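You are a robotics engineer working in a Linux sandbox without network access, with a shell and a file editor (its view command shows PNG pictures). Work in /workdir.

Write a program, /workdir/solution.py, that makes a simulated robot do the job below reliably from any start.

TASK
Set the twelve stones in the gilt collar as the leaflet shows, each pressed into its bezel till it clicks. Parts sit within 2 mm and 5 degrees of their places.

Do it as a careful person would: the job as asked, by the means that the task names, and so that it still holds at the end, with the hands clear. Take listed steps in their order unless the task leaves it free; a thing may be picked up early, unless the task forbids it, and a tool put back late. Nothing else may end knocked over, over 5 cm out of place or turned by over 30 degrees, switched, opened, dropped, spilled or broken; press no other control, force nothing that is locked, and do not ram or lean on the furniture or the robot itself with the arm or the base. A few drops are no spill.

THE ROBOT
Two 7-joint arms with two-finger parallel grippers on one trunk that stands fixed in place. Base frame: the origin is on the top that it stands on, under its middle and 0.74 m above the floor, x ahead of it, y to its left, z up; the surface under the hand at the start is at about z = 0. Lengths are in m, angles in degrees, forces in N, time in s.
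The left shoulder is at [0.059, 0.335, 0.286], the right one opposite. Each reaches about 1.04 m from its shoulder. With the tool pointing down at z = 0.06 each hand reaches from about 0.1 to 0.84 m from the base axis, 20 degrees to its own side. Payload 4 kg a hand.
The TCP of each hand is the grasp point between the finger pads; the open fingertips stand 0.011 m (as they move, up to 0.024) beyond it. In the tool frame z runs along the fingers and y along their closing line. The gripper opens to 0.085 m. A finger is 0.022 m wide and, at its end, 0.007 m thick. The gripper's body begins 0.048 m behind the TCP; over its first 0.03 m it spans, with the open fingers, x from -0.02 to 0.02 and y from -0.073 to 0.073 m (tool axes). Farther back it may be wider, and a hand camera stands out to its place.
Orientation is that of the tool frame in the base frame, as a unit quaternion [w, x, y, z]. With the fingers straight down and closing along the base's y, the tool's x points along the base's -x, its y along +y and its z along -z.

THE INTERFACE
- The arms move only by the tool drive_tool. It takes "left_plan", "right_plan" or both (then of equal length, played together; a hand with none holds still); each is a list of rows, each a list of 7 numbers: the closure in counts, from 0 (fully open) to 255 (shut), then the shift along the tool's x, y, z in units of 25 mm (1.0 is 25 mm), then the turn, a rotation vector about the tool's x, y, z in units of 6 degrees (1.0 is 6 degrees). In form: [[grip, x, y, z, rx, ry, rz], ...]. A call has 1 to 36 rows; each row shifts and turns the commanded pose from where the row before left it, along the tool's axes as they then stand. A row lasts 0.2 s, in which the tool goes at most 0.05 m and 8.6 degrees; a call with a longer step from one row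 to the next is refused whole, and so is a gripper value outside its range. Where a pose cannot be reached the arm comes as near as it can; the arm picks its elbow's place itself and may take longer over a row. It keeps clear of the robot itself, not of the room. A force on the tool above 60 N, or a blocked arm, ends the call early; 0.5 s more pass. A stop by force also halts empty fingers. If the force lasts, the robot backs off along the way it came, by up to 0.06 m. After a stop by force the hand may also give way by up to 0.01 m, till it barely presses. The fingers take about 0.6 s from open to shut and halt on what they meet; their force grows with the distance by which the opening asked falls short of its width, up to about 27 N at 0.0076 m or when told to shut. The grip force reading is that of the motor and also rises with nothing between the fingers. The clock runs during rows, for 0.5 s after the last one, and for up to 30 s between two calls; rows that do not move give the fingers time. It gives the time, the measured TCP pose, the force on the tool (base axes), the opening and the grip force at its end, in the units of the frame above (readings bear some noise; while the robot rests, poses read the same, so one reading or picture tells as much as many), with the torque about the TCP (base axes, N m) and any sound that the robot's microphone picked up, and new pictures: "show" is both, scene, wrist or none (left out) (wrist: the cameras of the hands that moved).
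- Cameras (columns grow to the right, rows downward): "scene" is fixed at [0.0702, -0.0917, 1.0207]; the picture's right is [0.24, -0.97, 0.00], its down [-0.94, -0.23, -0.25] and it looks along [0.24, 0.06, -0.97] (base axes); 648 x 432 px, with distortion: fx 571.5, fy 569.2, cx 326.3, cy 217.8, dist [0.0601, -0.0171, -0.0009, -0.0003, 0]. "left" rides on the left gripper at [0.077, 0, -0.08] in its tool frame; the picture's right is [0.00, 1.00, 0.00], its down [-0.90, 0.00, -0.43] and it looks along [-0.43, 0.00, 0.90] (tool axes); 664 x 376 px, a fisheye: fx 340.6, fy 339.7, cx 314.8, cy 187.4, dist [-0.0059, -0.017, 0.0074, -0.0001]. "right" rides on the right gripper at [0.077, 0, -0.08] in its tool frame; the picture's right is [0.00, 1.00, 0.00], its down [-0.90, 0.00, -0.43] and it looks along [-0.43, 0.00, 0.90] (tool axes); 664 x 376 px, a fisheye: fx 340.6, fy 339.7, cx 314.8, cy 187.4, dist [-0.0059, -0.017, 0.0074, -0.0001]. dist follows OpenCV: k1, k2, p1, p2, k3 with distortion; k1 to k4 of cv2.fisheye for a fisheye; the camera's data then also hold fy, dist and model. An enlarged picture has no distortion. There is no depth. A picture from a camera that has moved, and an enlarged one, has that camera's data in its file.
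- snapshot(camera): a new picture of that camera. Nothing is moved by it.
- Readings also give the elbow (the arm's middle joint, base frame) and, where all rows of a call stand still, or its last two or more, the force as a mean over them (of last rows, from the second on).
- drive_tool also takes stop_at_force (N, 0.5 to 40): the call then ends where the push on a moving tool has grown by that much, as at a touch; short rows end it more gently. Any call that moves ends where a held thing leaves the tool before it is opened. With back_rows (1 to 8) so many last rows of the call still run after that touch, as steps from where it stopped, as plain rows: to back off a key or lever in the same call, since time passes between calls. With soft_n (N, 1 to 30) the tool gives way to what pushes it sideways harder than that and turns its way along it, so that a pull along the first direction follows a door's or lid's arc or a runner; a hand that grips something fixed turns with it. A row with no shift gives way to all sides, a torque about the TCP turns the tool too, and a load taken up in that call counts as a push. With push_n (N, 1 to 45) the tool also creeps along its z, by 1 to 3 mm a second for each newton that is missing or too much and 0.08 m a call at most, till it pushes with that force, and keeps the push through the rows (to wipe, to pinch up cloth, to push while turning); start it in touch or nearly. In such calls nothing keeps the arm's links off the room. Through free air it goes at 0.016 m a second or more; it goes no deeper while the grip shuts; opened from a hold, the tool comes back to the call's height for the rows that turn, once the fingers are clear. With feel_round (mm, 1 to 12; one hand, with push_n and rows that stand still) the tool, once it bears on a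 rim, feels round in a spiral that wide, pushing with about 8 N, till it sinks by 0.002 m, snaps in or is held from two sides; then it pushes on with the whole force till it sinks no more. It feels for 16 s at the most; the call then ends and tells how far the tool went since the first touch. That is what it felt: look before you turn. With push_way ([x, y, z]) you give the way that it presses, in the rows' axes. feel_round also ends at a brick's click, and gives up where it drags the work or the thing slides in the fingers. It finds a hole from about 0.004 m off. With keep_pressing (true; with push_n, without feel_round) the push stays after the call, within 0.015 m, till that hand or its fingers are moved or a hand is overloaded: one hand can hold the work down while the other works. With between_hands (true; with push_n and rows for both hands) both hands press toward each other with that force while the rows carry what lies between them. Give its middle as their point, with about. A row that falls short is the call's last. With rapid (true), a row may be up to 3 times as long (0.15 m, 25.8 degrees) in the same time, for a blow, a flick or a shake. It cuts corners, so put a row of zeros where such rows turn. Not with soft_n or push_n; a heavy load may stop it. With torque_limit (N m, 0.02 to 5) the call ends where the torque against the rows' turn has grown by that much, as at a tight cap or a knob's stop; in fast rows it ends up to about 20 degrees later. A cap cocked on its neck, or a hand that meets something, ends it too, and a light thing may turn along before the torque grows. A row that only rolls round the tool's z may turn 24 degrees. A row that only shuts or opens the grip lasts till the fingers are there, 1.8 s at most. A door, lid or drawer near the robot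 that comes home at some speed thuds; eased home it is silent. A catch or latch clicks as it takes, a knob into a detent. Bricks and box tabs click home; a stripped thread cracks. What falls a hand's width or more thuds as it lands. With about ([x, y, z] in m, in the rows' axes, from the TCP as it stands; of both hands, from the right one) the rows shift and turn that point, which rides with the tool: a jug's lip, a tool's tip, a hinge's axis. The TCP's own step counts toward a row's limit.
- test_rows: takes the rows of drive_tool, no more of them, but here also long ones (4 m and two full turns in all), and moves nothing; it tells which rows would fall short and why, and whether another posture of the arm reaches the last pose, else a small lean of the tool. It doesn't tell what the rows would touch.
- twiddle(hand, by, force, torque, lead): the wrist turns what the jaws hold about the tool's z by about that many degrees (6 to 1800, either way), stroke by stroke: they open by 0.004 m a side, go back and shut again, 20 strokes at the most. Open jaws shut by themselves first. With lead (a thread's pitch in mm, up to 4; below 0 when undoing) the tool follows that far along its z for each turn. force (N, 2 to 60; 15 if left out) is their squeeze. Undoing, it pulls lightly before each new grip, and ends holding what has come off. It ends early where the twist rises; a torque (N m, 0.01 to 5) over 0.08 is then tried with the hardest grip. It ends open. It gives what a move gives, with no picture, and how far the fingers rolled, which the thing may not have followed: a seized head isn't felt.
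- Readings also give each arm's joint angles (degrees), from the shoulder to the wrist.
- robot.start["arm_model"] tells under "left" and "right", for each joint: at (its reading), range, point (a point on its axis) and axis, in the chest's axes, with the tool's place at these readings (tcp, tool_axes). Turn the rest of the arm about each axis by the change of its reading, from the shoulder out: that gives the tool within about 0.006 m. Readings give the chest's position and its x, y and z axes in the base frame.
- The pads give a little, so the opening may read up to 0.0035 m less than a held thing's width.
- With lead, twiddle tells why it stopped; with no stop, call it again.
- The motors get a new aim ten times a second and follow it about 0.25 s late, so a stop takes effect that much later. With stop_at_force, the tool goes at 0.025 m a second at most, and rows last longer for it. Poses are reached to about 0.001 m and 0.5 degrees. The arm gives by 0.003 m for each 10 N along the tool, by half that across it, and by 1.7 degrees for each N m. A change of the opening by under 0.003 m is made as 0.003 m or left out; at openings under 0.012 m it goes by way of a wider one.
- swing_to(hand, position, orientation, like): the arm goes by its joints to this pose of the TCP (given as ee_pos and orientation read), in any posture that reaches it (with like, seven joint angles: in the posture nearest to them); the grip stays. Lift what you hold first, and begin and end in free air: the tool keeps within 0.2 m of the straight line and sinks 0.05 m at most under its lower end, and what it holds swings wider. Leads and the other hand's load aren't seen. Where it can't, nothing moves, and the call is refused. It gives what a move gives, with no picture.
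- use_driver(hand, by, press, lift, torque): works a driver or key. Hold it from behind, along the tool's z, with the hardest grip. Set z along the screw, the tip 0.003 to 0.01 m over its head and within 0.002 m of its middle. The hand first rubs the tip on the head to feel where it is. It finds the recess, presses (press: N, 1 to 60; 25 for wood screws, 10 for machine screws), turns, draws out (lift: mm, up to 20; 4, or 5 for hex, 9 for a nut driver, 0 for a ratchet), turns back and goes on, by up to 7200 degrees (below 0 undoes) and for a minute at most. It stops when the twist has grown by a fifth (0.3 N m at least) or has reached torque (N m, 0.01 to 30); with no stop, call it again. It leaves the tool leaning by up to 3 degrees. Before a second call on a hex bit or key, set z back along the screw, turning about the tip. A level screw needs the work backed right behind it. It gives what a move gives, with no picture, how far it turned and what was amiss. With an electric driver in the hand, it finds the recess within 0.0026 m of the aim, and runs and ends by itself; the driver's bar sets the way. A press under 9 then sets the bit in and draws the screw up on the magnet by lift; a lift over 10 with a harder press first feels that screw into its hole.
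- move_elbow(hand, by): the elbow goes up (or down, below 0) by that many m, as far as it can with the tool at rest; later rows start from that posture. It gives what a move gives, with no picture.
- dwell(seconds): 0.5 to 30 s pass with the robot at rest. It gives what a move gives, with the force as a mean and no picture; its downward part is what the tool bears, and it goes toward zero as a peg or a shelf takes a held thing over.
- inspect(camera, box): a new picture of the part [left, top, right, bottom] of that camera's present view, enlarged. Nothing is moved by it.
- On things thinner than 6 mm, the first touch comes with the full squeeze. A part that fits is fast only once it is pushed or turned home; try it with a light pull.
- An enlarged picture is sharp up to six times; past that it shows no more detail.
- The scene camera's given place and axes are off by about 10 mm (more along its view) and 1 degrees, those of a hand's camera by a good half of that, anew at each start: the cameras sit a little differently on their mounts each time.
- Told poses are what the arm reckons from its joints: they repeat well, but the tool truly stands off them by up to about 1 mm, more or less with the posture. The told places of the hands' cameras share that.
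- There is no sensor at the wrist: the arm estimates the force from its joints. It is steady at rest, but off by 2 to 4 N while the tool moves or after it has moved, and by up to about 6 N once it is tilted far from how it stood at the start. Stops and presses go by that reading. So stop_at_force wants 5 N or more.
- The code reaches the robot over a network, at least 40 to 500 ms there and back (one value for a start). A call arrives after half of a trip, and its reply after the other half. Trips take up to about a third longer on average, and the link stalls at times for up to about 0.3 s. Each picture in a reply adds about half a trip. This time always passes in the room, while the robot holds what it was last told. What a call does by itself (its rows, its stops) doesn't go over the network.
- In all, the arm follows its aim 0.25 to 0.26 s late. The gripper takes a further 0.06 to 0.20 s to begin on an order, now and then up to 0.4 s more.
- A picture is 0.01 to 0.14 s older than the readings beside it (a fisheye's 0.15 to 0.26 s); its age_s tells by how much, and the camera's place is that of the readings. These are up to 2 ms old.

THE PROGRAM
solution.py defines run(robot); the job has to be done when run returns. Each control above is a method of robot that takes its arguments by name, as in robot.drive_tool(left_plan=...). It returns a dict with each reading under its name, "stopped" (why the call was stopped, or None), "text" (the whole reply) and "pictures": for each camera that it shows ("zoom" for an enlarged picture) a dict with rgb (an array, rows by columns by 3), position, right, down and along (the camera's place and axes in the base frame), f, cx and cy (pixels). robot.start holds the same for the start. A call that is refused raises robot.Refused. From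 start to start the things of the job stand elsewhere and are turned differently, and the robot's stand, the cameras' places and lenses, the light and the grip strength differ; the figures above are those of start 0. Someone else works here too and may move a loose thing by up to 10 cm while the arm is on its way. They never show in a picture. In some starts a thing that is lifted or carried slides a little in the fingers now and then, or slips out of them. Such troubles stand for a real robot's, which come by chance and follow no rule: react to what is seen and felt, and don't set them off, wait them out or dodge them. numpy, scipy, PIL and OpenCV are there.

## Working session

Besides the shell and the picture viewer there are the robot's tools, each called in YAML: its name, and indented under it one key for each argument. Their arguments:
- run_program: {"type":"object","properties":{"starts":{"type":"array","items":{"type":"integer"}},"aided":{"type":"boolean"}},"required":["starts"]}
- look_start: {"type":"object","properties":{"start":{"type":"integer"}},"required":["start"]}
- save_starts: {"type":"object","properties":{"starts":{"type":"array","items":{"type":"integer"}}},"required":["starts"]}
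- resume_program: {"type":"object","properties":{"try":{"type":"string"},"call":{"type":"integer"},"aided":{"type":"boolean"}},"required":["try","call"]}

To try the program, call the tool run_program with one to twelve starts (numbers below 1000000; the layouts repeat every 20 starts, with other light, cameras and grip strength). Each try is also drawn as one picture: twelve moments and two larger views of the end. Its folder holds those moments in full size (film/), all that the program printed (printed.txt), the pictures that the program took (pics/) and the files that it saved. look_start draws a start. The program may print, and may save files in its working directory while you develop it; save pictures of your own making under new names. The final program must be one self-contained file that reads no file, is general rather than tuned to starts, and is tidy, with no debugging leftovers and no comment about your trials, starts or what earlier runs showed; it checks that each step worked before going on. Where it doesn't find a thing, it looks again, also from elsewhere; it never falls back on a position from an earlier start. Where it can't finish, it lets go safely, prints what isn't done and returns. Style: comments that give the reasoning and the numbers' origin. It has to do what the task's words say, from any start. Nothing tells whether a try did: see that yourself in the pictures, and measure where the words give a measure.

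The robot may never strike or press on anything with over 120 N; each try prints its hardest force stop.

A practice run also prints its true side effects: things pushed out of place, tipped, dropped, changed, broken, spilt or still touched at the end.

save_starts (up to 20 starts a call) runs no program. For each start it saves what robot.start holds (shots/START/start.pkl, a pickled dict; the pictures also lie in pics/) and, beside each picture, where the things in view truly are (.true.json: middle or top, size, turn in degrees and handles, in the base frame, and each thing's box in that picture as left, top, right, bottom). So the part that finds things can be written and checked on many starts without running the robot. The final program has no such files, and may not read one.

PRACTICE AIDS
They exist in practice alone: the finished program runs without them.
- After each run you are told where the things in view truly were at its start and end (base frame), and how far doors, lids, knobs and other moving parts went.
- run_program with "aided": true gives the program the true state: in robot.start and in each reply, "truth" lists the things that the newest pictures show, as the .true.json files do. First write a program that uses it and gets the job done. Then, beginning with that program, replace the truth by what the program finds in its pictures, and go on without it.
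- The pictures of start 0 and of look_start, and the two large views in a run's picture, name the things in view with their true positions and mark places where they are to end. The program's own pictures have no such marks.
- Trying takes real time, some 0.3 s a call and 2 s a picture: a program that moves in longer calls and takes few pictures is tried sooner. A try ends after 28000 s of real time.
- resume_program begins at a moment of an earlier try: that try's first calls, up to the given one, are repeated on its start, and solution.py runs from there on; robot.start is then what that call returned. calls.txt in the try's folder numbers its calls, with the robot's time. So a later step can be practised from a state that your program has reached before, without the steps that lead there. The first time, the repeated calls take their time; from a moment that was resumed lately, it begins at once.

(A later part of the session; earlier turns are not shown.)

run_program:
  starts: [5,6,7,8,9,10,11,12]
  aided: true

```text
start 5: the program ran to its end; ended at 513 s after 291 calls; force stops 0; side effects: none; picture: runs/010_start5/film.png
truly, at the start (base frame, m): teal stone middle [0.187, -0.006, 0.009], turned 46.0 degrees; red stone middle [0.448, -0.2, 0.009], turned -12.0 degrees; blue stone middle [0.239, 0.173, 0.008], turned 30.0 degrees; green stone middle [0.303, 0.22, 0.008], turned 65.0 degrees; red stone middle [0.149, -0.193, 0.009], turned -47.0 degrees; blue stone middle [0.492, -0.297, 0.008], turned 172.0 degrees; green stone middle [0.263, 0.241, 0.008], turned -149.0 degrees; white stone middle [0.105, 0.045, 0.007], turned -97.0 degrees; white stone middle [0.409, 0.184, 0.007], turned -52.0 degrees; white stone middle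 [0.419, -0.255, 0.007], turned -50.0 degrees; white stone middle [0.511, -0.207, 0.007], turned 162.0 degrees; white stone middle [0.266, 0.293, 0.007], turned -180.0 degrees; leaflet middle [0.646, -0.091, 0.133], turned -92.0 degrees; gilt collar middle [0.383, -0.01, 0.019], turned -90.0 degrees; green bead stock jar middle [0.68, 0.37, 0.054], turned -94.0 degrees
truly, at the end (base frame, m): teal stone middle [0.328, -0.009, 0.028], turned 17.0 degrees; red stone middle [0.335, -0.044, 0.028], turned -41.0 degrees; blue stone middle [0.355, 0.052, 0.027], turned 122.0 degrees; green stone middle [0.378, -0.085, 0.027], turned 19.0 degrees; red stone middle [0.336, 0.027, 0.028], turned 30.0 degrees; blue stone middle [0.354, -0.07, 0.027], turned -96.0 degrees; green stone middle [0.379, 0.066, 0.027], turned -70.0 degrees; white stone middle [0.322, 0.065, 0.026], turned -112.0 degrees; white stone middle [0.29, -0.008, 0.026], turned 69.0 degrees; white stone middle [0.299, -0.048, 0.026], turned -3.0 degrees; white stone middle [0.321, -0.082, 0.026], turned -118.0 degrees; white stone middle [0.299, 0.032, 0.026], turned 106.0 degrees; gilt collar middle [0.384, -0.009, 0.019], turned -91.0 degrees; leaflet middle [0.646, -0.091, 0.133], turned -92.0 degrees
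d pose now lies on the row's line, as far along as the tool got 
269 481 put_down/open_to/rest r 1  [0.1842 0.0548 0.0288] F [0.6, 0.8, -0.4] w 0.0268 0.0 q [45, 52, -44, 103, 42, 54, -35]  
270 482 empty_hand/put_down/move r 3  [0.186  0.0537 0.075 ] F [0.4, 0.5, -0.9] w 0.0268 0.1 q [43, 48, -47, 102, 38, 60, -32]  
   > choose ('white', array([ 0.1832,  0.0508, -0.    ]), 'right')
271 484 pick/open_to/rest r 1  [0.1857 0.0536 0.0746] F [0.1, 0.5, -0.9] w 0.0268 0.0 q [43, 48, -47, 102, 38, 60, -32]  
273 486 reach/reach/go r 3  [0.183  0.0513 0.0756] F [0.9, 0.3, -0.1] w 0.0268 0.0 q [41, 42, -47, 112, 43, 45, -37]  
   > stones_in [('white', [183, 51, 0])]
276 489 reach/reach/go r 2  [0.1827 0.0513 0.0754] F [1.1, 0.4, 0.1] w 0.0268 0.1 q [41, 42, -47, 112, 43, 46, -37]  
277 492 fill/pick/move r 10 {'stop_at_force': 8} [0.1823 0.0505 0.0288] F [0.2, -0.8, -0.2] w 0.0268 0.1 q [44, 46, -42, 114, 49, 39, -43]  
278 493 pick/shut/rest r 1  [0.1823 0.0506 0.0293] F [0.2, -0.7, 0.2] w 0.0149 28.2 q [44, 46, -42, 114, 49, 39, -43]  
279 494 fill/pick/move r 3  [0.1834 0.0517 0.076 ] F [0.2, 0.4, 0.0] w 0.0149 27.9 q [40, 42, -47, 112, 43, 45, -37]  
281 498 reach/reach/go r 9  [0.317  0.0549 0.0752] F [-0.3, -0.3, -0.3] w 0.0149 28.3 q [29, 46, -43, 100, 40, 50, -31]  
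   > fit_bezel (array([0.6, 1.5]), 0.71, 'held', array([ 0.5639, -0.1799, 29.297 ]))
283 500 _run_code/fill/insert r 4  [0.3225 0.0648 0.0565] F [0.1, -1.1, -0.7] w 0.0149 28.3 q [31, 48, -42, 99, 41, 49, -31]  
284 502 fill/insert/move r 10 {'stop_at_force': 6} [0.3229 0.0651 0.0499] F [-0.4, -1.4, 0.5] w 0.0149 28.5 q [31, 49, -42, 99, 42, 49, -32] STOP stopped in row 9 (right hand): the force on the tool changed by as much as was asked; the commanded pose now lies on the row's line, as far along as the tool got 
   > height_of 2.0
285 505 insert/press/rest r 8 {'push_n': 15} [0.323  0.0653 0.0486] F [-1.0, -4.1, 13.3] w 0.0149 27.9 q [31, 49, -42, 99, 43, 48, -32]  HEARD snap
286 506 fill/insert/press r 2  [0.323  0.0652 0.0486] F [-1.1, -2.3, 8.0] w 0.0149 28.0 q [31, 50, -42, 99, 42, 49, -32]  
287 508 insert/open_to/rest r 1  [0.3229 0.0652 0.0486] F [0.2, -1.3, -0.5] w 0.0199 0.0 q [31, 49, -42, 99, 42, 48, -32]  
288 509 insert/rise/move r 2  [0.3225 0.0644 0.0858] F [0.1, 0.2, -1.5] w 0.0199 0.0 q [30, 46, -44, 98, 39, 53, -29]  
290 513 reach/reach/go r 12  [ 0.3153 -0.0094  0.1388] F [1.0, 2.4, -1.8] w 0.0199 0.0 q [50, 24, -20, 119, 44, 40, -103]  
All twelve stones clicked home.

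start 6: the program ran to its end; ended at 481 s after 285 calls; force stops 0; side effects: none; picture: runs/010_start6/film.png
truly, at the start (base frame, m): teal stone middle [0.456, -0.252, 0.009], turned -60.0 degrees; red stone middle [0.4, -0.295, 0.009], turned -157.0 degrees; blue stone middle [0.384, 0.194, 0.008], turned 150.0 degrees; green stone middle [0.361, 0.131, 0.008], turned 29.0 degrees; red stone middle [0.2, -0.139, 0.009], turned 27.0 degrees; blue stone middle [0.464, -0.327, 0.008], turned -105.0 degrees; green stone middle [0.283, 0.169, 0.008], turned 163.0 degrees; white stone middle [0.138, 0.047, 0.007], turned -76.0 degrees; white stone middle [0.18, 0.231, 0.007], turned 70.0 degrees; white stone middle [0.385, -0.249, 0.007], turned 113.0 degrees; white stone middle [0.233, -0.332, 0.007], turned 177.0 degrees; white stone middle [0.426, 0.175, 0.007], turned -131.0 degrees; leaflet middle [0.644, -0.06, 0.133], turned -90.0 degrees; gilt collar middle [0.383, -0.06, 0.019], turned -90.0 degrees; scrap tray middle [0.39, -0.54, 0.012], turned -90.0 degrees; green bead stock jar middle [0.68, 0.32, 0.054], turned -94.0 degrees
truly, at the end (base frame, m): teal stone middle [0.327, -0.059, 0.028], turned -1.0 degrees; red stone middle [0.334, -0.095, 0.028], turned -127.0 degrees; blue stone middle [0.352, -0.121, 0.027], turned 30.0 degrees; green stone middle [0.378, 0.015, 0.027], turned 117.0 degrees; red stone middle [0.335, -0.024, 0.028], turned 102.0 degrees; blue stone middle [0.354, 0.001, 0.027], turned 59.0 degrees; green stone middle [0.376, -0.136, 0.027], turned 117.0 degrees; white stone middle [0.297, -0.099, 0.026], turned -91.0 degrees; white stone middle [0.289, -0.059, 0.026], turned 115.0 degrees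; white stone middle [0.298, -0.019, 0.026], turned 143.0 degrees; white stone middle [0.321, 0.014, 0.026], turned 176.0 degrees; white stone middle [0.319, -0.133, 0.026], turned -132.0 degrees; gilt collar middle [0.382, -0.06, 0.019], turned -91.0 degrees; leaflet middle [0.644, -0.06, 0.133], turned -90.0 degrees; brass finial middle [0.36, -0.74, 0.158], turned -90.0 degrees; silver fluted bead middle [0.36, -0.74, 0.141], turned -90.0 degrees
 0.0627 -0.7117  0.4185] F [1.7, 2.4, 2.4] w 0.0195 0.0 q [-58, 10, 41, 77, -6, 95, 38]  
264 442 pick/open_to/rest l 1  [0.0621 0.7094 0.4219] F [-0.7, 0.3, -0.8] w 0.0265 0.1 q [35, -34, 79, 77, 35, 106, -66]  
265 451 reach/go/swing l swing  [ 0.2328 -0.3295  0.0759] F [-0.8, 2.1, 1.3] w 0.0265 0.1 q [79, 64, 11, 42, -11, 75, -146]  
266 452 reach/go/move l 1  [ 0.2327 -0.3297  0.0756] F [-0.2, 1.6, 1.2] w 0.0265 0.1 q [79, 64, 11, 42, -11, 75, -146]  
   > stones_in [('white', [232, -331, 0])]
269 454 reach/reach/go l 2  [ 0.2315 -0.3306  0.0756] F [-0.7, 1.7, 1.5] w 0.0265 0.0 q [79, 64, 11, 41, -11, 75, -146]  
270 457 fill/pick/move l 10 {'stop_at_force': 8} [ 0.2318 -0.3309  0.0297] F [0.3, 0.3, 2.0] w 0.0265 0.1 q [79, 67, 11, 44, -11, 70, -146]  
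271 458 pick/shut/rest l 1  [ 0.2317 -0.3308  0.03  ] F [-0.2, 0.3, 2.5] w 0.0147 37.4 q [79, 67, 11, 44, -11, 70, -146]  
272 459 fill/pick/move l 3  [ 0.2312 -0.3306  0.0758] F [-0.7, 0.2, 1.5] w 0.0147 37.5 q [79, 64, 12, 41, -11, 75, -146]  
274 464 reach/reach/go l 19  [0.3189 0.0021 0.0766] F [-0.5, -0.6, 1.5] w 0.0147 38.0 q [58, 33, 10, 110, -8, 37, -119]  
   > fit_bezel (array([-0.85,  2.9 ]), 0.66, 'held', array([-0.0079, -1.517 , 30.001 ]))
276 466 _run_code/fill/insert l 4  [0.3215 0.0139 0.0581] F [-0.5, 1.9, 1.3] w 0.0147 38.0 q [57, 35, 9, 112, -9, 34, -117]  
277 469 fill/insert/move l 11 {'stop_at_force': 6} [0.3216 0.014  0.0508] F [-1.8, 0.3, 2.4] w 0.0147 37.3 q [57, 36, 9, 113, -9, 32, -116] STOP stopped in row 10 (left hand): the force on the tool changed by as much as was asked; the commanded pose now lies on the row's line, as far along as the tool got 
   > height_of 2.2
278 471 insert/press/rest l 8 {'push_n': 15} [0.3218 0.014  0.0505] F [-3.8, 3.2, 15.7] w 0.0147 38.1 q [56, 36, 9, 113, -9, 32, -116]  
   > height_of 1.9
279 473 insert/press/rest l 8 {'push_n': 25} [0.3219 0.0142 0.0494] F [-4.8, 6.1, 25.7] w 0.0147 37.4 q [56, 36, 9, 113, -9, 32, -116]  HEARD snap
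280 474 fill/insert/press l 2  [0.3218 0.0143 0.0494] F [-1.4, 3.9, 8.0] w 0.0147 37.9 q [57, 36, 9, 113, -9, 32, -116]  
281 476 insert/open_to/rest l 1  [0.3218 0.0144 0.0493] F [-0.5, 1.6, 1.9] w 0.0195 0.0 q [57, 36, 9, 113, -10, 32, -116]  
282 477 insert/rise/move l 3  [0.3213 0.0141 0.0877] F [-1.1, 0.8, 0.4] w 0.0195 0.0 q [58, 31, 10, 111, -8, 38, -117]  
284 481 reach/reach/go l 14  [ 0.3151 -0.0619  0.1395] F [-1.0, 2.4, 2.5] w 0.0195 0.1 q [72, 28, 4, 107, 26, 40, -89]  
All twelve stones clicked home.

start 7: the program ran to its end; ended at 492 s after 322 calls; force stops 0; side effects: none; picture: runs/010_start7/film.png
truly, at the start (base frame, m): teal stone middle [0.523, -0.255, 0.009], turned -89.0 degrees; red stone middle [0.487, -0.205, 0.009], turned -36.0 degrees; blue stone middle [0.514, 0.149, 0.008], turned -15.0 degrees; green stone middle [0.235, 0.141, 0.008], turned 113.0 degrees; red stone middle [0.418, -0.218, 0.009], turned 76.0 degrees; blue stone middle [0.384, -0.323, 0.008], turned 53.0 degrees; green stone middle [0.368, 0.287, 0.008], turned -75.0 degrees; white stone middle [0.42, 0.177, 0.007], turned -111.0 degrees; white stone middle [0.279, 0.146, 0.007], turned -154.0 degrees; white stone middle [0.231, -0.191, 0.007], turned 23.0 degrees; white stone middle [0.186, -0.082, 0.007], turned -96.0 degrees; white stone middle [0.137, 0.157, 0.007], turned 18.0 degrees; leaflet middle [0.65, 0.077, 0.133], turned -91.0 degrees; gilt collar middle [0.383, -0.01, 0.019], turned -90.0 degrees; green bead stock jar middle [0.68, 0.37, 0.054], turned -94.0 degrees
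truly, at the end (base frame, m): teal stone middle [0.328, -0.01, 0.028], turned -60.0 degrees; red stone middle [0.336, 0.026, 0.028], turned -38.0 degrees; blue stone middle [0.355, 0.051, 0.027], turned -76.0 degrees; green stone middle [0.379, 0.065, 0.027], turned 157.0 degrees; red stone middle [0.335, -0.045, 0.028], turned -180.0 degrees; blue stone middle [0.354, -0.071, 0.027], turned 126.0 degrees; green stone middle [0.377, -0.086, 0.027], turned -151.0 degrees; white stone middle [0.299, 0.03, 0.026], turned -90.0 degrees; white stone middle [0.298, -0.05, 0.026], turned -169.0 degrees; white stone middle [0.322, 0.064, 0.026], turned 98.0 degrees; white stone middle [0.29, -0.009, 0.026], turned -36.0 degrees; white stone middle [0.321, -0.083, 0.026], turned -59.0 degrees; gilt collar middle [0.383, -0.01, 0.019], turned -91.0 degrees; leaflet middle [0.65, 0.077, 0.133], turned -91.0 degrees; brass finial middle [0.36, -0.69, 0.158], turned -90.0 degrees; silver fluted bead middle [0.36, -0.69, 0.141], turned -90.0 degrees
8, -0.2, 0.4] w 0.0853 0.0 q [47, 28, 1, 92, 3, 56, -37]  
   > measure_felt 0.9375
   > fit_mount (array([-0.3986,  0.5609, -4.0455, 17.4429, -6.6845, -7.1083]), array([ 0.3841, -0.0092, -0.0838]), 0.4024428514360893)
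301 461 pick/open_to/rest l 1  [ 0.412  -0.0143  0.1919] F [0.7, -0.2, 0.3] w 0.0276 0.0 q [47, 28, 1, 92, 3, 56, -37]  
303 465 reach/reach/go l 11  [ 0.2302 -0.1912  0.0763] F [-0.8, 1.0, -1.0] w 0.0276 0.0 q [70, 46, -2, 82, 2, 52, -59]  
   > stones_in [('white', [231, -190, 0])]
306 468 reach/reach/go l 3  [ 0.2315 -0.1901  0.0758] F [-0.5, 0.9, -0.7] w 0.0276 0.1 q [70, 46, -2, 83, 2, 52, -58]  
307 470 fill/pick/move l 10 {'stop_at_force': 8} [ 0.2317 -0.1898  0.029 ] F [-0.3, -0.2, 1.9] w 0.0276 0.1 q [70, 50, -2, 84, 2, 46, -58]  
308 471 pick/shut/rest l 1  [ 0.2318 -0.1899  0.0302] F [-0.3, 0.3, 0.6] w 0.0149 36.8 q [70, 50, -2, 84, 2, 46, -58]  
309 472 fill/pick/move l 3  [ 0.2314 -0.1899  0.0762] F [1.3, -0.7, -2.0] w 0.0149 37.0 q [70, 46, -3, 83, 2, 52, -58]  
311 477 reach/reach/go l 15  [0.3181 0.0556 0.0772] F [0.0, -0.1, -0.4] w 0.0149 37.0 q [59, 30, 17, 118, -15, 34, -92]  
   > fit_bezel (array([-0.35,  0.65]), 0.69, 'held', array([ 1.1604, -0.1146, 30.2074]))
313 478 _run_code/fill/insert l 3  [0.3218 0.0641 0.0573] F [-0.6, -0.3, 0.5] w 0.0149 36.6 q [57, 32, 15, 120, -16, 30, -89]  
314 481 fill/insert/move l 10 {'stop_at_force': 6} [0.3222 0.0638 0.0504] F [0.5, 0.8, 1.5] w 0.0149 36.5 q [56, 33, 15, 120, -17, 29, -89] STOP stopped in row 10 (left hand): the force on the tool changed by as much as was asked; the commanded pose now lies on the row's line, as far along as the tool got 
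   > height_of 1.6
315 483 insert/press/rest l 8 {'push_n': 15} [0.3222 0.0637 0.05  ] F [-1.6, 3.4, 15.3] w 0.0149 37.2 q [56, 33, 15, 120, -17, 29, -89]  
   > height_of 1.2
316 485 insert/press/rest l 8 {'push_n': 25} [0.3221 0.0635 0.0492] F [-3.3, 3.6, 24.1] w 0.0149 36.5 q [56, 34, 15, 120, -17, 28, -89]  HEARD snap
317 486 fill/insert/press l 2  [0.3219 0.0637 0.0492] F [-0.9, 0.6, 7.6] w 0.0149 37.0 q [56, 33, 15, 120, -17, 28, -89]  
318 488 insert/open_to/rest l 1  [0.3219 0.0637 0.0491] F [-0.2, -0.4, 1.8] w 0.0195 0.1 q [56, 34, 15, 120, -17, 28, -89]  
319 488 insert/rise/move l 2  [0.3215 0.0644 0.0876] F [-0.5, 0.1, 0.2] w 0.0195 0.1 q [58, 28, 18, 119, -14, 35, -91]  
321 492 reach/reach/go l 12  [ 0.3152 -0.0101  0.1389] F [-0.5, 1.7, 1.1] w 0.0195 0.0 q [78, 24, 16, 116, 21, 33, -80]  
All twelve stones clicked home.

start 8: the program ran to its end; ended at 452 s after 289 calls; force stops 0; side effects: none; picture: runs/010_start8/film.png
truly, at the start (base frame, m): teal stone middle [0.141, -0.264, 0.009], turned 125.0 degrees; red stone middle [0.416, -0.223, 0.009], turned 122.0 degrees; blue stone middle [0.412, 0.303, 0.008], turned 40.0 degrees; green stone middle [0.323, 0.212, 0.008], turned 38.0 degrees; red stone middle [0.222, -0.023, 0.009], turned -62.0 degrees; blue stone middle [0.335, -0.288, 0.008], turned 81.0 degrees; green stone middle [0.239, -0.13, 0.008], turned -114.0 degrees; white stone middle [0.371, 0.176, 0.007], turned 55.0 degrees; white stone middle [0.416, 0.219, 0.007], turned -62.0 degrees; white stone middle [0.473, -0.179, 0.007], turned -10.0 degrees; white stone middle [0.325, -0.162, 0.007], turned 5.0 degrees; white stone middle [0.17, 0.053, 0.007], turned -167.0 degrees; gilt collar middle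 [0.383, -0.01, 0.019], turned -90.0 degrees; leaflet middle [0.646, 0.02, 0.133], turned -91.0 degrees; scrap tray middle [0.39, -0.49, 0.012], turned -90.0 degrees; brass finial middle [0.36, -0.69, 0.158], turned -90.0 degrees
truly, at the end (base frame, m): teal stone middle [0.328, -0.007, 0.028], turned 137.0 degrees; red stone middle [0.333, -0.043, 0.028], turned 76.0 degrees; blue stone middle [0.356, 0.052, 0.027], turned -51.0 degrees; green stone middle [0.381, 0.066, 0.027], turned 97.0 degrees; red stone middle [0.337, 0.028, 0.028], turned 26.0 degrees; blue stone middle [0.351, -0.069, 0.027], turned 50.0 degrees; green stone middle [0.374, -0.085, 0.027], turned -160.0 degrees; white stone middle [0.324, 0.066, 0.026], turned 26.0 degrees; white stone middle [0.29, -0.006, 0.026], turned 118.0 degrees; white stone middle [0.3, 0.034, 0.026], turned -85.0 degrees; white stone middle [0.317, -0.08, 0.026], turned 19.0 degrees; white stone middle [0.296, -0.046, 0.026], turned -153.0 degrees; gilt collar middle [0.383, -0.01, 0.019], turned -93.0 degrees; leaflet middle [0.646, 0.02, 0.133], turned -91.0 degrees; brass finial middle [0.36, -0.69, 0.158], turned -90.0 degrees; silver fluted bead middle [0.36, -0.69, 0.141], turned -90.0 degrees
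41 0.0477] F [-1.3, 0.6, 6.8] w 0.015 25.9 q [28, 39, -32, 118, 37, 34, 94]  
267 423 insert/open_to/rest l 1  [0.2996 0.0341 0.0477] F [-0.2, -0.4, 0.9] w 0.0201 0.1 q [28, 39, -32, 118, 37, 34, 94]  
268 424 insert/rise/move l 2  [0.2992 0.0341 0.0854] F [-0.2, 0.3, -1.1] w 0.0201 0.1 q [24, 35, -37, 116, 33, 40, 97]  
   > choose ('white', array([0.3714, 0.1755, 0.    ]), 'left')
269 426 pick/open_to/rest l 1  [0.2992 0.034  0.0854] F [-0.8, 0.4, -1.0] w 0.0269 0.0 q [24, 35, -37, 116, 33, 40, 97]  
271 429 reach/reach/go l 5  [0.3712 0.1756 0.0754] F [-0.1, 0.1, -0.8] w 0.0269 0.1 q [-2, 34, -38, 122, 36, 36, 118]  
   > stones_in [('white', [370, 175, 0])]
274 432 reach/reach/go l 3  [0.3711 0.1751 0.0756] F [-0.1, 0.1, -0.7] w 0.0269 0.1 q [-1, 34, -38, 122, 36, 36, 118]  
275 434 fill/pick/move l 10 {'stop_at_force': 8} [0.3705 0.1745 0.03  ] F [-1.1, -0.1, 1.3] w 0.0269 0.1 q [4, 39, -31, 124, 43, 28, 111]  
276 435 pick/shut/rest l 1  [0.3705 0.1745 0.0301] F [-1.1, -0.1, 1.5] w 0.015 25.6 q [4, 39, -31, 124, 43, 28, 111]  
277 436 fill/pick/move l 3  [0.3702 0.1744 0.0762] F [0.6, -0.3, -0.5] w 0.015 26.0 q [-2, 34, -39, 122, 36, 36, 117]  
279 440 reach/reach/go l 9  [0.3305 0.0568 0.0762] F [-2.1, 0.2, 0.1] w 0.015 25.9 q [15, 39, -44, 115, 41, 43, 126]  
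   > fit_bezel (array([2.85, 2.8 ]), 0.69, 'held', array([-0.8429, -0.7185, 30.0921]))
281 441 _run_code/fill/insert l 4  [0.324  0.0662 0.0582] F [-1.2, -0.4, 0.7] w 0.015 25.8 q [16, 40, -42, 118, 44, 39, 123]  
282 444 fill/insert/move l 11 {'stop_at_force': 6} [0.324  0.0662 0.0506] F [-0.1, 0.0, 0.3] w 0.015 25.6 q [16, 41, -41, 119, 45, 37, 122] STOP stopped in row 10 (left hand): the force on the tool changed by as much as was asked; the commanded pose now lies on the row's line, as far along as the tool got 
   > height_of 1.91
283 446 insert/press/rest l 8 {'push_n': 15} [0.3236 0.0662 0.049 ] F [-3.3, 3.0, 15.3] w 0.015 25.7 q [16, 41, -41, 119, 45, 37, 122]  HEARD snap
284 447 fill/insert/press l 2  [0.3236 0.0662 0.049 ] F [-1.5, 0.9, 3.1] w 0.015 25.9 q [16, 41, -41, 119, 45, 37, 122]  
285 448 insert/open_to/rest l 1  [0.3236 0.0663 0.049 ] F [0.8, -0.1, -0.8] w 0.0197 0.1 q [16, 41, -41, 119, 45, 37, 122]  
286 449 insert/rise/move l 2  [0.3243 0.0662 0.0884] F [-1.0, -0.1, -1.1] w 0.0197 0.0 q [13, 37, -46, 117, 40, 43, 126]  
288 452 reach/reach/go l 8  [ 0.3624 -0.0105  0.139 ] F [-1.0, 1.4, 0.4] w 0.0197 0.0 q [15, 49, -46, 83, 18, 73, 120]  
All twelve stones clicked home.

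start 9: the program ran to its end; ended at 649 s after 323 calls; force stops 0; side effects: none; picture: runs/010_start9/film.png
truly, at the start (base frame, m): teal stone middle [0.266, -0.294, 0.009], turned 96.0 degrees; red stone middle [0.394, -0.416, 0.009], turned -95.0 degrees; blue stone middle [0.15, 0.123, 0.008], turned 84.0 degrees; green stone middle [0.409, 0.176, 0.008], turned -56.0 degrees; red stone middle [0.204, -0.102, 0.009], turned -72.0 degrees; blue stone middle [0.352, -0.285, 0.008], turned 133.0 degrees; green stone middle [0.19, 0.181, 0.008], turned -94.0 degrees; white stone middle [0.439, 0.217, 0.007], turned -58.0 degrees; white stone middle [0.406, 0.135, 0.007], turned -166.0 degrees; white stone middle [0.438, -0.359, 0.007], turned -171.0 degrees; white stone middle [0.175, -0.28, 0.007], turned -24.0 degrees; white stone middle [0.326, 0.114, 0.007], turned -138.0 degrees; leaflet middle [0.641, -0.097, 0.133], turned -91.0 degrees; gilt collar middle [0.383, -0.06, 0.019], turned -90.0 degrees; scrap tray middle [0.39, -0.54, 0.012], turned -90.0 degrees; green bead stock jar middle [0.68, 0.32, 0.054], turned -94.0 degrees
truly, at the end (base frame, m): teal stone middle [0.327, -0.059, 0.028], turned 140.0 degrees; red stone middle [0.335, -0.024, 0.028], turned 36.0 degrees; blue stone middle [0.353, -0.12, 0.027], turned -21.0 degrees; green stone middle [0.376, -0.135, 0.027], turned -72.0 degrees; red stone middle [0.334, -0.094, 0.028], turned -148.0 degrees; blue stone middle [0.354, 0.002, 0.027], turned -123.0 degrees; green stone middle [0.378, 0.016, 0.027], turned -35.0 degrees; white stone middle [0.298, -0.019, 0.026], turned 2.0 degrees; white stone middle [0.289, -0.058, 0.026], turned -121.0 degrees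; white stone middle [0.297, -0.099, 0.026], turned -126.0 degrees; white stone middle [0.321, 0.014, 0.026], turned 21.0 degrees; white stone middle [0.319, -0.132, 0.026], turned -168.0 degrees; gilt collar middle [0.382, -0.06, 0.019], turned -91.0 degrees; leaflet middle [0.641, -0.097, 0.133], turned -91.0 degrees; brass finial middle [0.36, -0.74, 0.158], turned -90.0 degrees; silver fluted bead middle [0.36, -0.74, 0.141], turned -90.0 degrees
01 607 empty_hand/put_down/move l 3  [ 0.1831 -0.2351  0.0763] F [0.6, 0.3, -2.6] w 0.0269 0.0 q [90, 45, 23, 88, -28, 42, -145]  
   > choose ('white', array([ 0.1836, -0.2402,  0.    ]), 'left')
302 608 pick/open_to/rest l 1  [ 0.1832 -0.2352  0.0758] F [0.7, 0.4, -2.6] w 0.0269 0.1 q [90, 45, 23, 88, -28, 42, -145]  
304 612 reach/reach/go l 5  [ 0.1841 -0.2398  0.075 ] F [2.0, 0.2, 0.6] w 0.0269 0.1 q [89, 51, 23, 74, -20, 59, -139]  
   > stones_in [('white', [184, -240, 0])]
307 616 reach/reach/go l 3  [ 0.1841 -0.241   0.0753] F [0.6, -0.1, 0.0] w 0.0269 0.0 q [89, 51, 23, 74, -20, 59, -139]  
308 619 fill/pick/move l 10 {'stop_at_force': 8} [ 0.184  -0.2406  0.0289] F [1.3, -0.1, -0.3] w 0.0269 0.1 q [89, 55, 22, 76, -22, 53, -138]  
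309 620 pick/shut/rest l 1  [ 0.184  -0.2407  0.0294] F [1.3, -0.1, 0.0] w 0.0147 27.1 q [89, 55, 22, 76, -22, 53, -138]  
310 622 fill/pick/move l 3  [ 0.1846 -0.2411  0.0754] F [0.2, -0.1, -0.5] w 0.0147 26.9 q [89, 51, 23, 74, -20, 59, -139]  
312 628 reach/reach/go l 17  [0.3272 0.0041 0.0747] F [0.9, -0.5, 1.3] w 0.0147 27.0 q [73, 36, 33, 110, -29, 42, -143]  
   > fit_bezel (array([-0.75,  1.9 ]), 0.6, 'held', array([ 0.2765,  0.6263, 29.3996]))
314 630 _run_code/fill/insert l 4  [0.3211 0.0143 0.0561] F [1.4, -0.8, -0.1] w 0.0147 26.8 q [72, 38, 31, 114, -31, 37, -140]  
315 633 fill/insert/move l 10 {'stop_at_force': 6} [0.3211 0.0146 0.0496] F [0.3, -1.8, 1.4] w 0.0147 26.5 q [71, 38, 30, 114, -32, 36, -140] STOP stopped in row 9 (left hand): the force on the tool changed by as much as was asked; the commanded pose now lies on the row's line, as far along as the tool got 
   > height_of 1.6
316 635 insert/press/rest l 8 {'push_n': 15} [0.3211 0.0146 0.0493] F [-1.9, 1.1, 15.0] w 0.0147 26.9 q [71, 38, 30, 114, -32, 36, -140]  
   > height_of 1.3
317 638 insert/press/rest l 8 {'push_n': 25} [0.3212 0.0141 0.0476] F [-3.2, 4.1, 24.3] w 0.0147 26.4 q [71, 38, 30, 114, -32, 36, -139]  HEARD snap
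318 639 fill/insert/press l 2  [0.3211 0.0141 0.0475] F [-1.2, 1.8, 8.1] w 0.0147 27.4 q [71, 38, 30, 114, -32, 36, -140]  
319 641 insert/open_to/rest l 1  [0.3212 0.0141 0.0475] F [0.4, -0.2, -0.1] w 0.0199 0.2 q [71, 38, 30, 114, -32, 36, -140]  
320 642 insert/rise/move l 2  [0.3206 0.0146 0.0847] F [1.6, -0.3, -2.3] w 0.0199 0.1 q [74, 34, 34, 113, -29, 42, -143]  
322 648 reach/reach/go l 20  [ 0.3152 -0.0611  0.1386] F [0.6, -0.9, 0.4] w 0.0199 0.1 q [81, 29, 17, 108, 17, 37, -80]  
All twelve stones clicked home.

start 10: the program ran to its end; ended at 485 s after 280 calls; force stops 0; side effects: none; picture: runs/010_start10/film.png
truly, at the start (base frame, m): teal stone middle [0.13, -0.032, 0.009], turned -141.0 degrees; red stone middle [0.177, -0.154, 0.009], turned -108.0 degrees; blue stone middle [0.358, 0.329, 0.008], turned -89.0 degrees; green stone middle [0.171, 0.112, 0.008], turned -2.0 degrees; red stone middle [0.36, -0.211, 0.009], turned -130.0 degrees; blue stone middle [0.344, -0.15, 0.008], turned 13.0 degrees; green stone middle [0.26, 0.262, 0.008], turned -61.0 degrees; white stone middle [0.444, 0.382, 0.007], turned -106.0 degrees; white stone middle [0.304, 0.208, 0.007], turned 176.0 degrees; white stone middle [0.17, 0.147, 0.007], turned 78.0 degrees; white stone middle [0.371, -0.267, 0.007], turned 129.0 degrees; white stone middle [0.083, 0.149, 0.007], turned 161.0 degrees; gilt collar middle [0.333, 0.04, 0.019], turned -90.0 degrees; leaflet middle [0.572, 0.107, 0.133], turned -87.0 degrees; green bead stock jar middle [0.63, 0.42, 0.054], turned -94.0 degrees
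truly, at the end (base frame, m): teal stone middle [0.278, 0.04, 0.028], turned -155.0 degrees; red stone middle [0.285, 0.076, 0.028], turned -32.0 degrees; blue stone middle [0.304, 0.101, 0.027], turned 167.0 degrees; green stone middle [0.327, 0.116, 0.027], turned -16.0 degrees; red stone middle [0.285, 0.005, 0.028], turned -9.0 degrees; blue stone middle [0.304, -0.02, 0.027], turned -91.0 degrees; green stone middle [0.328, -0.035, 0.027], turned -16.0 degrees; white stone middle [0.271, 0.114, 0.026], turned 149.0 degrees; white stone middle [0.24, 0.04, 0.026], turned 132.0 degrees; white stone middle [0.248, 0.08, 0.026], turned 63.0 degrees; white stone middle [0.271, -0.033, 0.026], turned -156.0 degrees; white stone middle [0.249, 0.0, 0.026], turned 146.0 degrees; gilt collar middle [0.333, 0.041, 0.019], turned -90.0 degrees; leaflet middle [0.572, 0.107, 0.133], turned -87.0 degrees; brass finial middle [0.31, -0.64, 0.158], turned -90.0 degrees; silver fluted bead middle [0.31, -0.64, 0.141], turned -90.0 degrees
 reach/go/swing r swing  [ 0.0599 -0.7104  0.4199] F [0.3, -0.3, -0.4] w 0.0196 0.0 q [-56, 10, 44, 77, -7, 96, -142]  
258 448 reach/go/move r 1  [ 0.0601 -0.7105  0.4198] F [0.4, -0.4, -0.4] w 0.0196 0.1 q [-56, 10, 44, 77, -7, 96, -142]  
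259 449 pick/open_to/rest l 1  [0.0616 0.7106 0.4209] F [-1.0, -0.4, -0.4] w 0.0256 0.1 q [-47, 12, 56, 77, -10, 96, 101]  
261 456 reach/reach/go l 23  [0.4393 0.3847 0.0746] F [-0.9, 1.0, 0.5] w 0.0256 0.1 q [-2, 30, 8, 117, -7, 33, 75]  
   > stones_in [('white', [443, 383, 0])]
264 459 reach/reach/go l 3  [0.4433 0.3833 0.0751] F [-1.6, 0.4, -0.7] w 0.0256 0.0 q [-2, 31, 8, 116, -7, 34, 75]  
265 462 fill/pick/move l 10 {'stop_at_force': 8} [0.4438 0.3833 0.0293] F [-1.2, -0.2, 0.6] w 0.0256 0.1 q [-4, 37, 6, 118, -8, 26, 76]  
266 463 pick/shut/rest l 1  [0.4437 0.3833 0.0293] F [-1.2, 0.0, 0.7] w 0.0148 35.5 q [-4, 37, 6, 118, -8, 26, 76]  
267 464 fill/pick/move l 3  [0.4437 0.383  0.0763] F [-1.4, 1.5, -2.7] w 0.0148 36.2 q [-3, 31, 7, 116, -7, 34, 75]  
269 469 reach/reach/go l 17  [0.2831 0.1177 0.0756] F [-1.2, 2.0, -0.8] w 0.0148 35.9 q [30, 26, -18, 130, 18, 26, 103]  
   > fit_bezel (array([-3.65, -0.35]), 0.71, 'held', array([ 1.4766,  1.2171, 29.2909]))
271 471 _run_code/fill/insert l 4  [0.2712 0.1139 0.0568] F [-1.1, -0.7, 0.9] w 0.0148 36.3 q [34, 28, -15, 132, 20, 22, 99]  
272 473 fill/insert/move l 10 {'stop_at_force': 6} [0.2714 0.1139 0.0497] F [-0.5, -0.7, 2.7] w 0.0148 36.1 q [35, 29, -14, 132, 21, 20, 98] STOP stopped in row 8 (left hand): the force on the tool changed by as much as was asked; the commanded pose now lies on the row's line, as far along as the tool got 
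   > height_of 1.8
273 476 insert/press/rest l 8 {'push_n': 15} [0.2714 0.1139 0.0494] F [-1.7, 0.7, 13.9] w 0.0148 35.5 q [35, 29, -14, 132, 21, 20, 98]  
   > height_of 1.5
274 478 insert/press/rest l 8 {'push_n': 25} [0.2713 0.1138 0.0484] F [-3.1, 3.1, 23.8] w 0.0148 36.0 q [35, 30, -14, 132, 22, 20, 98]  HEARD snap
275 479 fill/insert/press l 2  [0.2711 0.114  0.0484] F [-1.6, 0.3, 5.4] w 0.0148 36.2 q [35, 30, -14, 133, 22, 20, 98]  
276 481 insert/open_to/rest l 1  [0.2711 0.114  0.0483] F [-1.3, 0.0, 1.4] w 0.0196 0.0 q [35, 30, -14, 133, 22, 20, 98]  
277 482 insert/rise/move l 3  [0.2718 0.1137 0.0876] F [-2.0, 0.7, -0.6] w 0.0196 0.1 q [30, 24, -20, 130, 17, 29, 101]  
279 484 reach/reach/go l 6  [0.3128 0.0427 0.1401] F [-1.1, 1.2, -0.3] w 0.0196 0.1 q [18, 37, -32, 99, 4, 63, 132]  
All twelve stones clicked home.

start 11: the program ran to its end; ended at 911 s after 588 calls; force stops 0; side effects: none; picture: runs/010_start11/film.png
truly, at the start (base frame, m): teal stone middle [0.301, -0.241, 0.009], turned -66.0 degrees; red stone middle [0.121, 0.009, 0.009], turned 3.0 degrees; blue stone middle [0.177, 0.179, 0.008], turned -140.0 degrees; green stone middle [0.328, 0.213, 0.008], turned -54.0 degrees; red stone middle [0.421, -0.31, 0.009], turned 166.0 degrees; blue stone middle [0.159, -0.295, 0.008], turned 73.0 degrees; green stone middle [0.172, 0.25, 0.008], turned -66.0 degrees; white stone middle [0.377, 0.198, 0.007], turned 143.0 degrees; white stone middle [0.425, -0.021, 0.007], turned -95.0 degrees; white stone middle [0.174, -0.202, 0.007], turned 78.0 degrees; white stone middle [0.209, -0.22, 0.007], turned 70.0 degrees; white stone middle [0.118, 0.248, 0.007], turned 170.0 degrees; green bead stock jar middle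 [0.58, 0.37, 0.054], turned -94.0 degrees; leaflet middle [0.544, -0.01, 0.133], turned -90.0 degrees; gilt collar middle [0.283, -0.01, 0.019], turned -90.0 degrees; scrap tray middle [0.29, -0.49, 0.012], turned -90.0 degrees
truly, at the end (base frame, m): teal stone middle [0.229, -0.011, 0.028], turned -66.0 degrees; red stone middle [0.236, 0.024, 0.028], turned 32.0 degrees; blue stone middle [0.255, -0.072, 0.027], turned 114.0 degrees; green stone middle [0.279, -0.086, 0.027], turned -23.0 degrees; red stone middle [0.236, -0.046, 0.028], turned -89.0 degrees; blue stone middle [0.255, 0.05, 0.027], turned 162.0 degrees; green stone middle [0.278, 0.065, 0.027], turned -5.0 degrees; white stone middle [0.2, -0.051, 0.026], turned -156.0 degrees; white stone middle [0.222, -0.084, 0.026], turned -39.0 degrees; white stone middle [0.222, 0.062, 0.026], turned 150.0 degrees; white stone middle [0.199, 0.029, 0.026], turned 145.0 degrees; white stone middle [0.191, -0.011, 0.026], turned -69.0 degrees; gilt collar middle [0.284, -0.011, 0.019], turned -90.0 degrees; leaflet middle [0.544, -0.01, 0.133], turned -90.0 degrees
6 0.1 q [57, 42, 29, 118, -14, 43, 40]  
566 879 empty_hand/put_down/move r 3  [ 0.3202 -0.1893  0.0765] F [-0.7, 1.9, -1.4] w 0.0276 0.1 q [58, 36, 31, 117, -10, 50, 38]  
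   > choose ('white', array([ 0.3198, -0.1905,  0.    ]), 'right')
567 880 pick/open_to/rest r 1  [ 0.3201 -0.1893  0.0764] F [-0.7, 1.8, -1.5] w 0.0276 0.1 q [58, 36, 31, 117, -10, 50, 38]  
569 883 reach/reach/go r 5  [ 0.3202 -0.1899  0.0759] F [1.6, 0.9, -1.0] w 0.0276 0.0 q [46, 24, 22, 133, -20, 26, 54]  
   > stones_in [('white', [320, -190, 0])]
572 886 reach/reach/go r 2  [ 0.3203 -0.1898  0.0759] F [1.6, 0.9, -1.0] w 0.0276 0.0 q [46, 24, 22, 133, -20, 26, 54]  
573 888 fill/pick/move r 10 {'stop_at_force': 8} [ 0.3203 -0.1899  0.0295] F [0.5, 2.0, 1.6] w 0.0276 0.0 q [38, 32, 14, 135, -26, 16, 59]  
574 889 pick/shut/rest r 1  [ 0.3207 -0.1892  0.0293] F [0.1, 1.8, -0.9] w 0.0149 36.9 q [38, 32, 13, 135, -27, 15, 59]  
575 891 fill/pick/move r 3  [ 0.3202 -0.1896  0.0762] F [0.1, 1.4, -0.1] w 0.0149 36.8 q [46, 24, 23, 133, -22, 26, 55]  
577 895 reach/reach/go r 15  [0.2276 0.0581 0.0767] F [0.9, 0.3, 0.2] w 0.0149 36.3 q [70, 33, 5, 110, -4, 37, 73]  
   > fit_bezel (array([-1.7, -1.5]), 0.74, 'held', array([-0.1747, -0.4584, 29.298 ]))
579 896 _run_code/fill/insert r 3  [0.22   0.0623 0.0565] F [-0.2, 1.2, 0.6] w 0.0149 36.9 q [70, 36, 4, 110, -5, 34, 72]  
580 899 fill/insert/move r 10 {'stop_at_force': 6} [0.2206 0.0629 0.0487] F [0.7, 1.9, 1.6] w 0.0149 36.5 q [70, 37, 4, 110, -5, 33, 72] STOP stopped in row 10 (right hand): the force on the tool changed by as much as was asked; the commanded pose now lies on the row's line, as far along as the tool got 
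   > height_of 0.8
581 902 insert/press/rest r 8 {'push_n': 15} [0.2205 0.0632 0.0484] F [0.5, -1.2, 15.5] w 0.0149 36.7 q [70, 37, 4, 110, -4, 33, 72]  
   > height_of 0.5
582 904 insert/press/rest r 8 {'push_n': 25} [0.2206 0.063  0.0473] F [-1.6, -4.4, 25.0] w 0.0149 36.8 q [70, 37, 4, 110, -4, 33, 72]  HEARD snap
583 905 fill/insert/press r 2  [0.2206 0.063  0.0473] F [0.8, 0.5, 9.5] w 0.0149 37.4 q [70, 37, 4, 110, -4, 33, 72]  
584 907 insert/open_to/rest r 1  [0.2206 0.0628 0.0472] F [0.8, 1.8, 0.8] w 0.0204 0.2 q [70, 37, 3, 110, -4, 33, 72]  
585 908 insert/rise/move r 2  [0.2204 0.062  0.0841] F [-0.1, 2.2, 0.0] w 0.0204 0.0 q [70, 33, 3, 109, -3, 39, 71]  
587 911 reach/reach/go r 10  [ 0.2609 -0.0089  0.1392] F [-1.1, 2.9, 0.5] w 0.0204 0.0 q [36, 32, -14, 102, -9, 60, 135]  
All twelve stones clicked home.

start 12: the program ran to its end; ended at 572 s after 306 calls; force stops 0; side effects: none; picture: runs/010_start12/film.png
truly, at the start (base frame, m): teal stone middle [0.474, -0.273, 0.009], turned 125.0 degrees; red stone middle [0.192, -0.172, 0.009], turned -170.0 degrees; blue stone middle [0.215, 0.231, 0.008], turned -26.0 degrees; green stone middle [0.383, 0.314, 0.008], turned -45.0 degrees; red stone middle [0.35, -0.153, 0.009], turned 23.0 degrees; blue stone middle [0.233, -0.116, 0.008], turned -68.0 degrees; green stone middle [0.394, 0.239, 0.008], turned 120.0 degrees; white stone middle [0.455, 0.29, 0.007], turned -31.0 degrees; white stone middle [0.171, 0.339, 0.007], turned -119.0 degrees; white stone middle [0.254, -0.225, 0.007], turned 16.0 degrees; white stone middle [0.177, 0.083, 0.007], turned 12.0 degrees; white stone middle [0.27, 0.218, 0.007], turned -170.0 degrees; green bead stock jar middle [0.63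, 0.42, 0.054], turned -94.0 degrees; leaflet middle [0.588, 0.058, 0.133], turned -87.0 degrees; gilt collar middle [0.333, 0.04, 0.019], turned -90.0 degrees; scrap tray middle [0.34, -0.44, 0.012], turned -90.0 degrees
truly, at the end (base frame, m): teal stone middle [0.277, 0.04, 0.028], turned -81.0 degrees; red stone middle [0.284, 0.075, 0.028], turned -93.0 degrees; blue stone middle [0.302, 0.101, 0.027], turned -55.0 degrees; green stone middle [0.326, 0.116, 0.027], turned -150.0 degrees; red stone middle [0.285, 0.005, 0.028], turned -6.0 degrees; blue stone middle [0.304, -0.02, 0.027], turned 173.0 degrees; green stone middle [0.329, -0.034, 0.027], turned 45.0 degrees; white stone middle [0.249, -0.001, 0.026], turned -75.0 degrees; white stone middle [0.269, 0.113, 0.026], turned -121.0 degrees; white stone middle [0.239, 0.039, 0.026], turned -13.0 degrees; white stone middle [0.272, -0.033, 0.026], turned -3.0 degrees; white stone middle [0.247, 0.079, 0.026], turned -110.0 degrees; gilt collar middle [0.332, 0.041, 0.019], turned -89.0 degrees; leaflet middle [0.588, 0.058, 0.133], turned -87.0 degrees
] F [1.6, 2.4, 0.8] w 0.027 0.1 q [72, 55, 3, 73, -14, 46, -122]  
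284 538 empty_hand/put_down/move r 3  [0.2253 0.2767 0.0756] F [3.1, -0.9, 0.2] w 0.027 0.1 q [73, 51, 4, 72, -13, 52, -123]  
   > choose ('white', array([ 0.2239,  0.2809, -0.    ]), 'right')
285 539 pick/open_to/rest r 1  [0.2253 0.2767 0.0757] F [3.1, -0.8, 0.4] w 0.027 0.1 q [73, 51, 4, 72, -13, 52, -123]  
287 542 reach/reach/go r 3  [0.2249 0.2809 0.0761] F [0.7, -1.4, -0.7] w 0.027 0.1 q [79, 56, 9, 59, -8, 65, -130]  
   > stones_in [('white', [223, 280, 0])]
290 545 reach/reach/go r 3  [0.2229 0.2804 0.076 ] F [1.4, -0.7, -0.2] w 0.027 0.1 q [79, 56, 9, 60, -8, 65, -130]  
291 548 fill/pick/move r 10 {'stop_at_force': 8} [0.2221 0.2803 0.0295] F [0.9, 0.3, 1.6] w 0.027 0.0 q [79, 59, 9, 62, -9, 60, -130]  
292 549 pick/shut/rest r 1  [0.2222 0.2804 0.03  ] F [0.9, 0.3, 2.1] w 0.0148 35.0 q [79, 59, 9, 62, -9, 60, -130]  
293 550 fill/pick/move r 3  [0.2236 0.281  0.0762] F [1.8, -0.8, 0.6] w 0.0148 35.4 q [79, 56, 9, 60, -8, 64, -130]  
295 554 reach/reach/go r 11  [0.2656 0.1213 0.0759] F [2.1, 0.4, -0.9] w 0.0148 34.7 q [71, 40, 9, 95, -8, 45, -119]  
   > fit_bezel (array([-3.15, -2.15]), 0.58, 'held', array([ 1.3085,  0.9081, 29.993 ]))
297 556 _run_code/fill/insert r 3  [0.2682 0.1127 0.057 ] F [1.7, 1.0, 1.0] w 0.0148 34.4 q [70, 42, 8, 97, -8, 42, -118]  
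298 558 fill/insert/move r 10 {'stop_at_force': 6} [0.2685 0.1127 0.0503] F [0.6, -2.2, 2.6] w 0.0148 34.9 q [70, 42, 8, 97, -8, 41, -117] STOP stopped in row 9 (right hand): the force on the tool changed by as much as was asked; the commanded pose now lies on the row's line, as far along as the tool got 
   > height_of 1.7
299 561 insert/press/rest r 8 {'push_n': 15} [0.2687 0.113  0.05  ] F [0.1, -6.4, 16.0] w 0.0148 34.6 q [70, 42, 8, 97, -8, 41, -118]  
   > height_of 1.4
300 563 insert/press/rest r 8 {'push_n': 25} [0.2688 0.1129 0.049 ] F [-1.4, -9.3, 24.8] w 0.0148 34.5 q [70, 42, 8, 97, -9, 41, -117]  HEARD snap
301 564 fill/insert/press r 2  [0.2687 0.1129 0.049 ] F [0.6, -5.2, 11.5] w 0.0148 35.0 q [70, 42, 8, 97, -9, 41, -117]  
302 566 insert/open_to/rest r 1  [0.2687 0.1128 0.0489] F [0.6, -2.2, 3.1] w 0.0198 0.1 q [70, 42, 8, 97, -9, 41, -117]  
303 568 insert/rise/move r 2  [0.2689 0.1127 0.0855] F [1.8, 1.3, 2.8] w 0.0198 0.0 q [70, 39, 9, 96, -8, 46, -118]  
305 572 reach/reach/go r 12  [0.2637 0.0401 0.1389] F [1.3, -0.7, 0.6] w 0.0198 0.0 q [81, 25, 8, 114, 26, 38, -94]  
All twelve stones clicked home.
```

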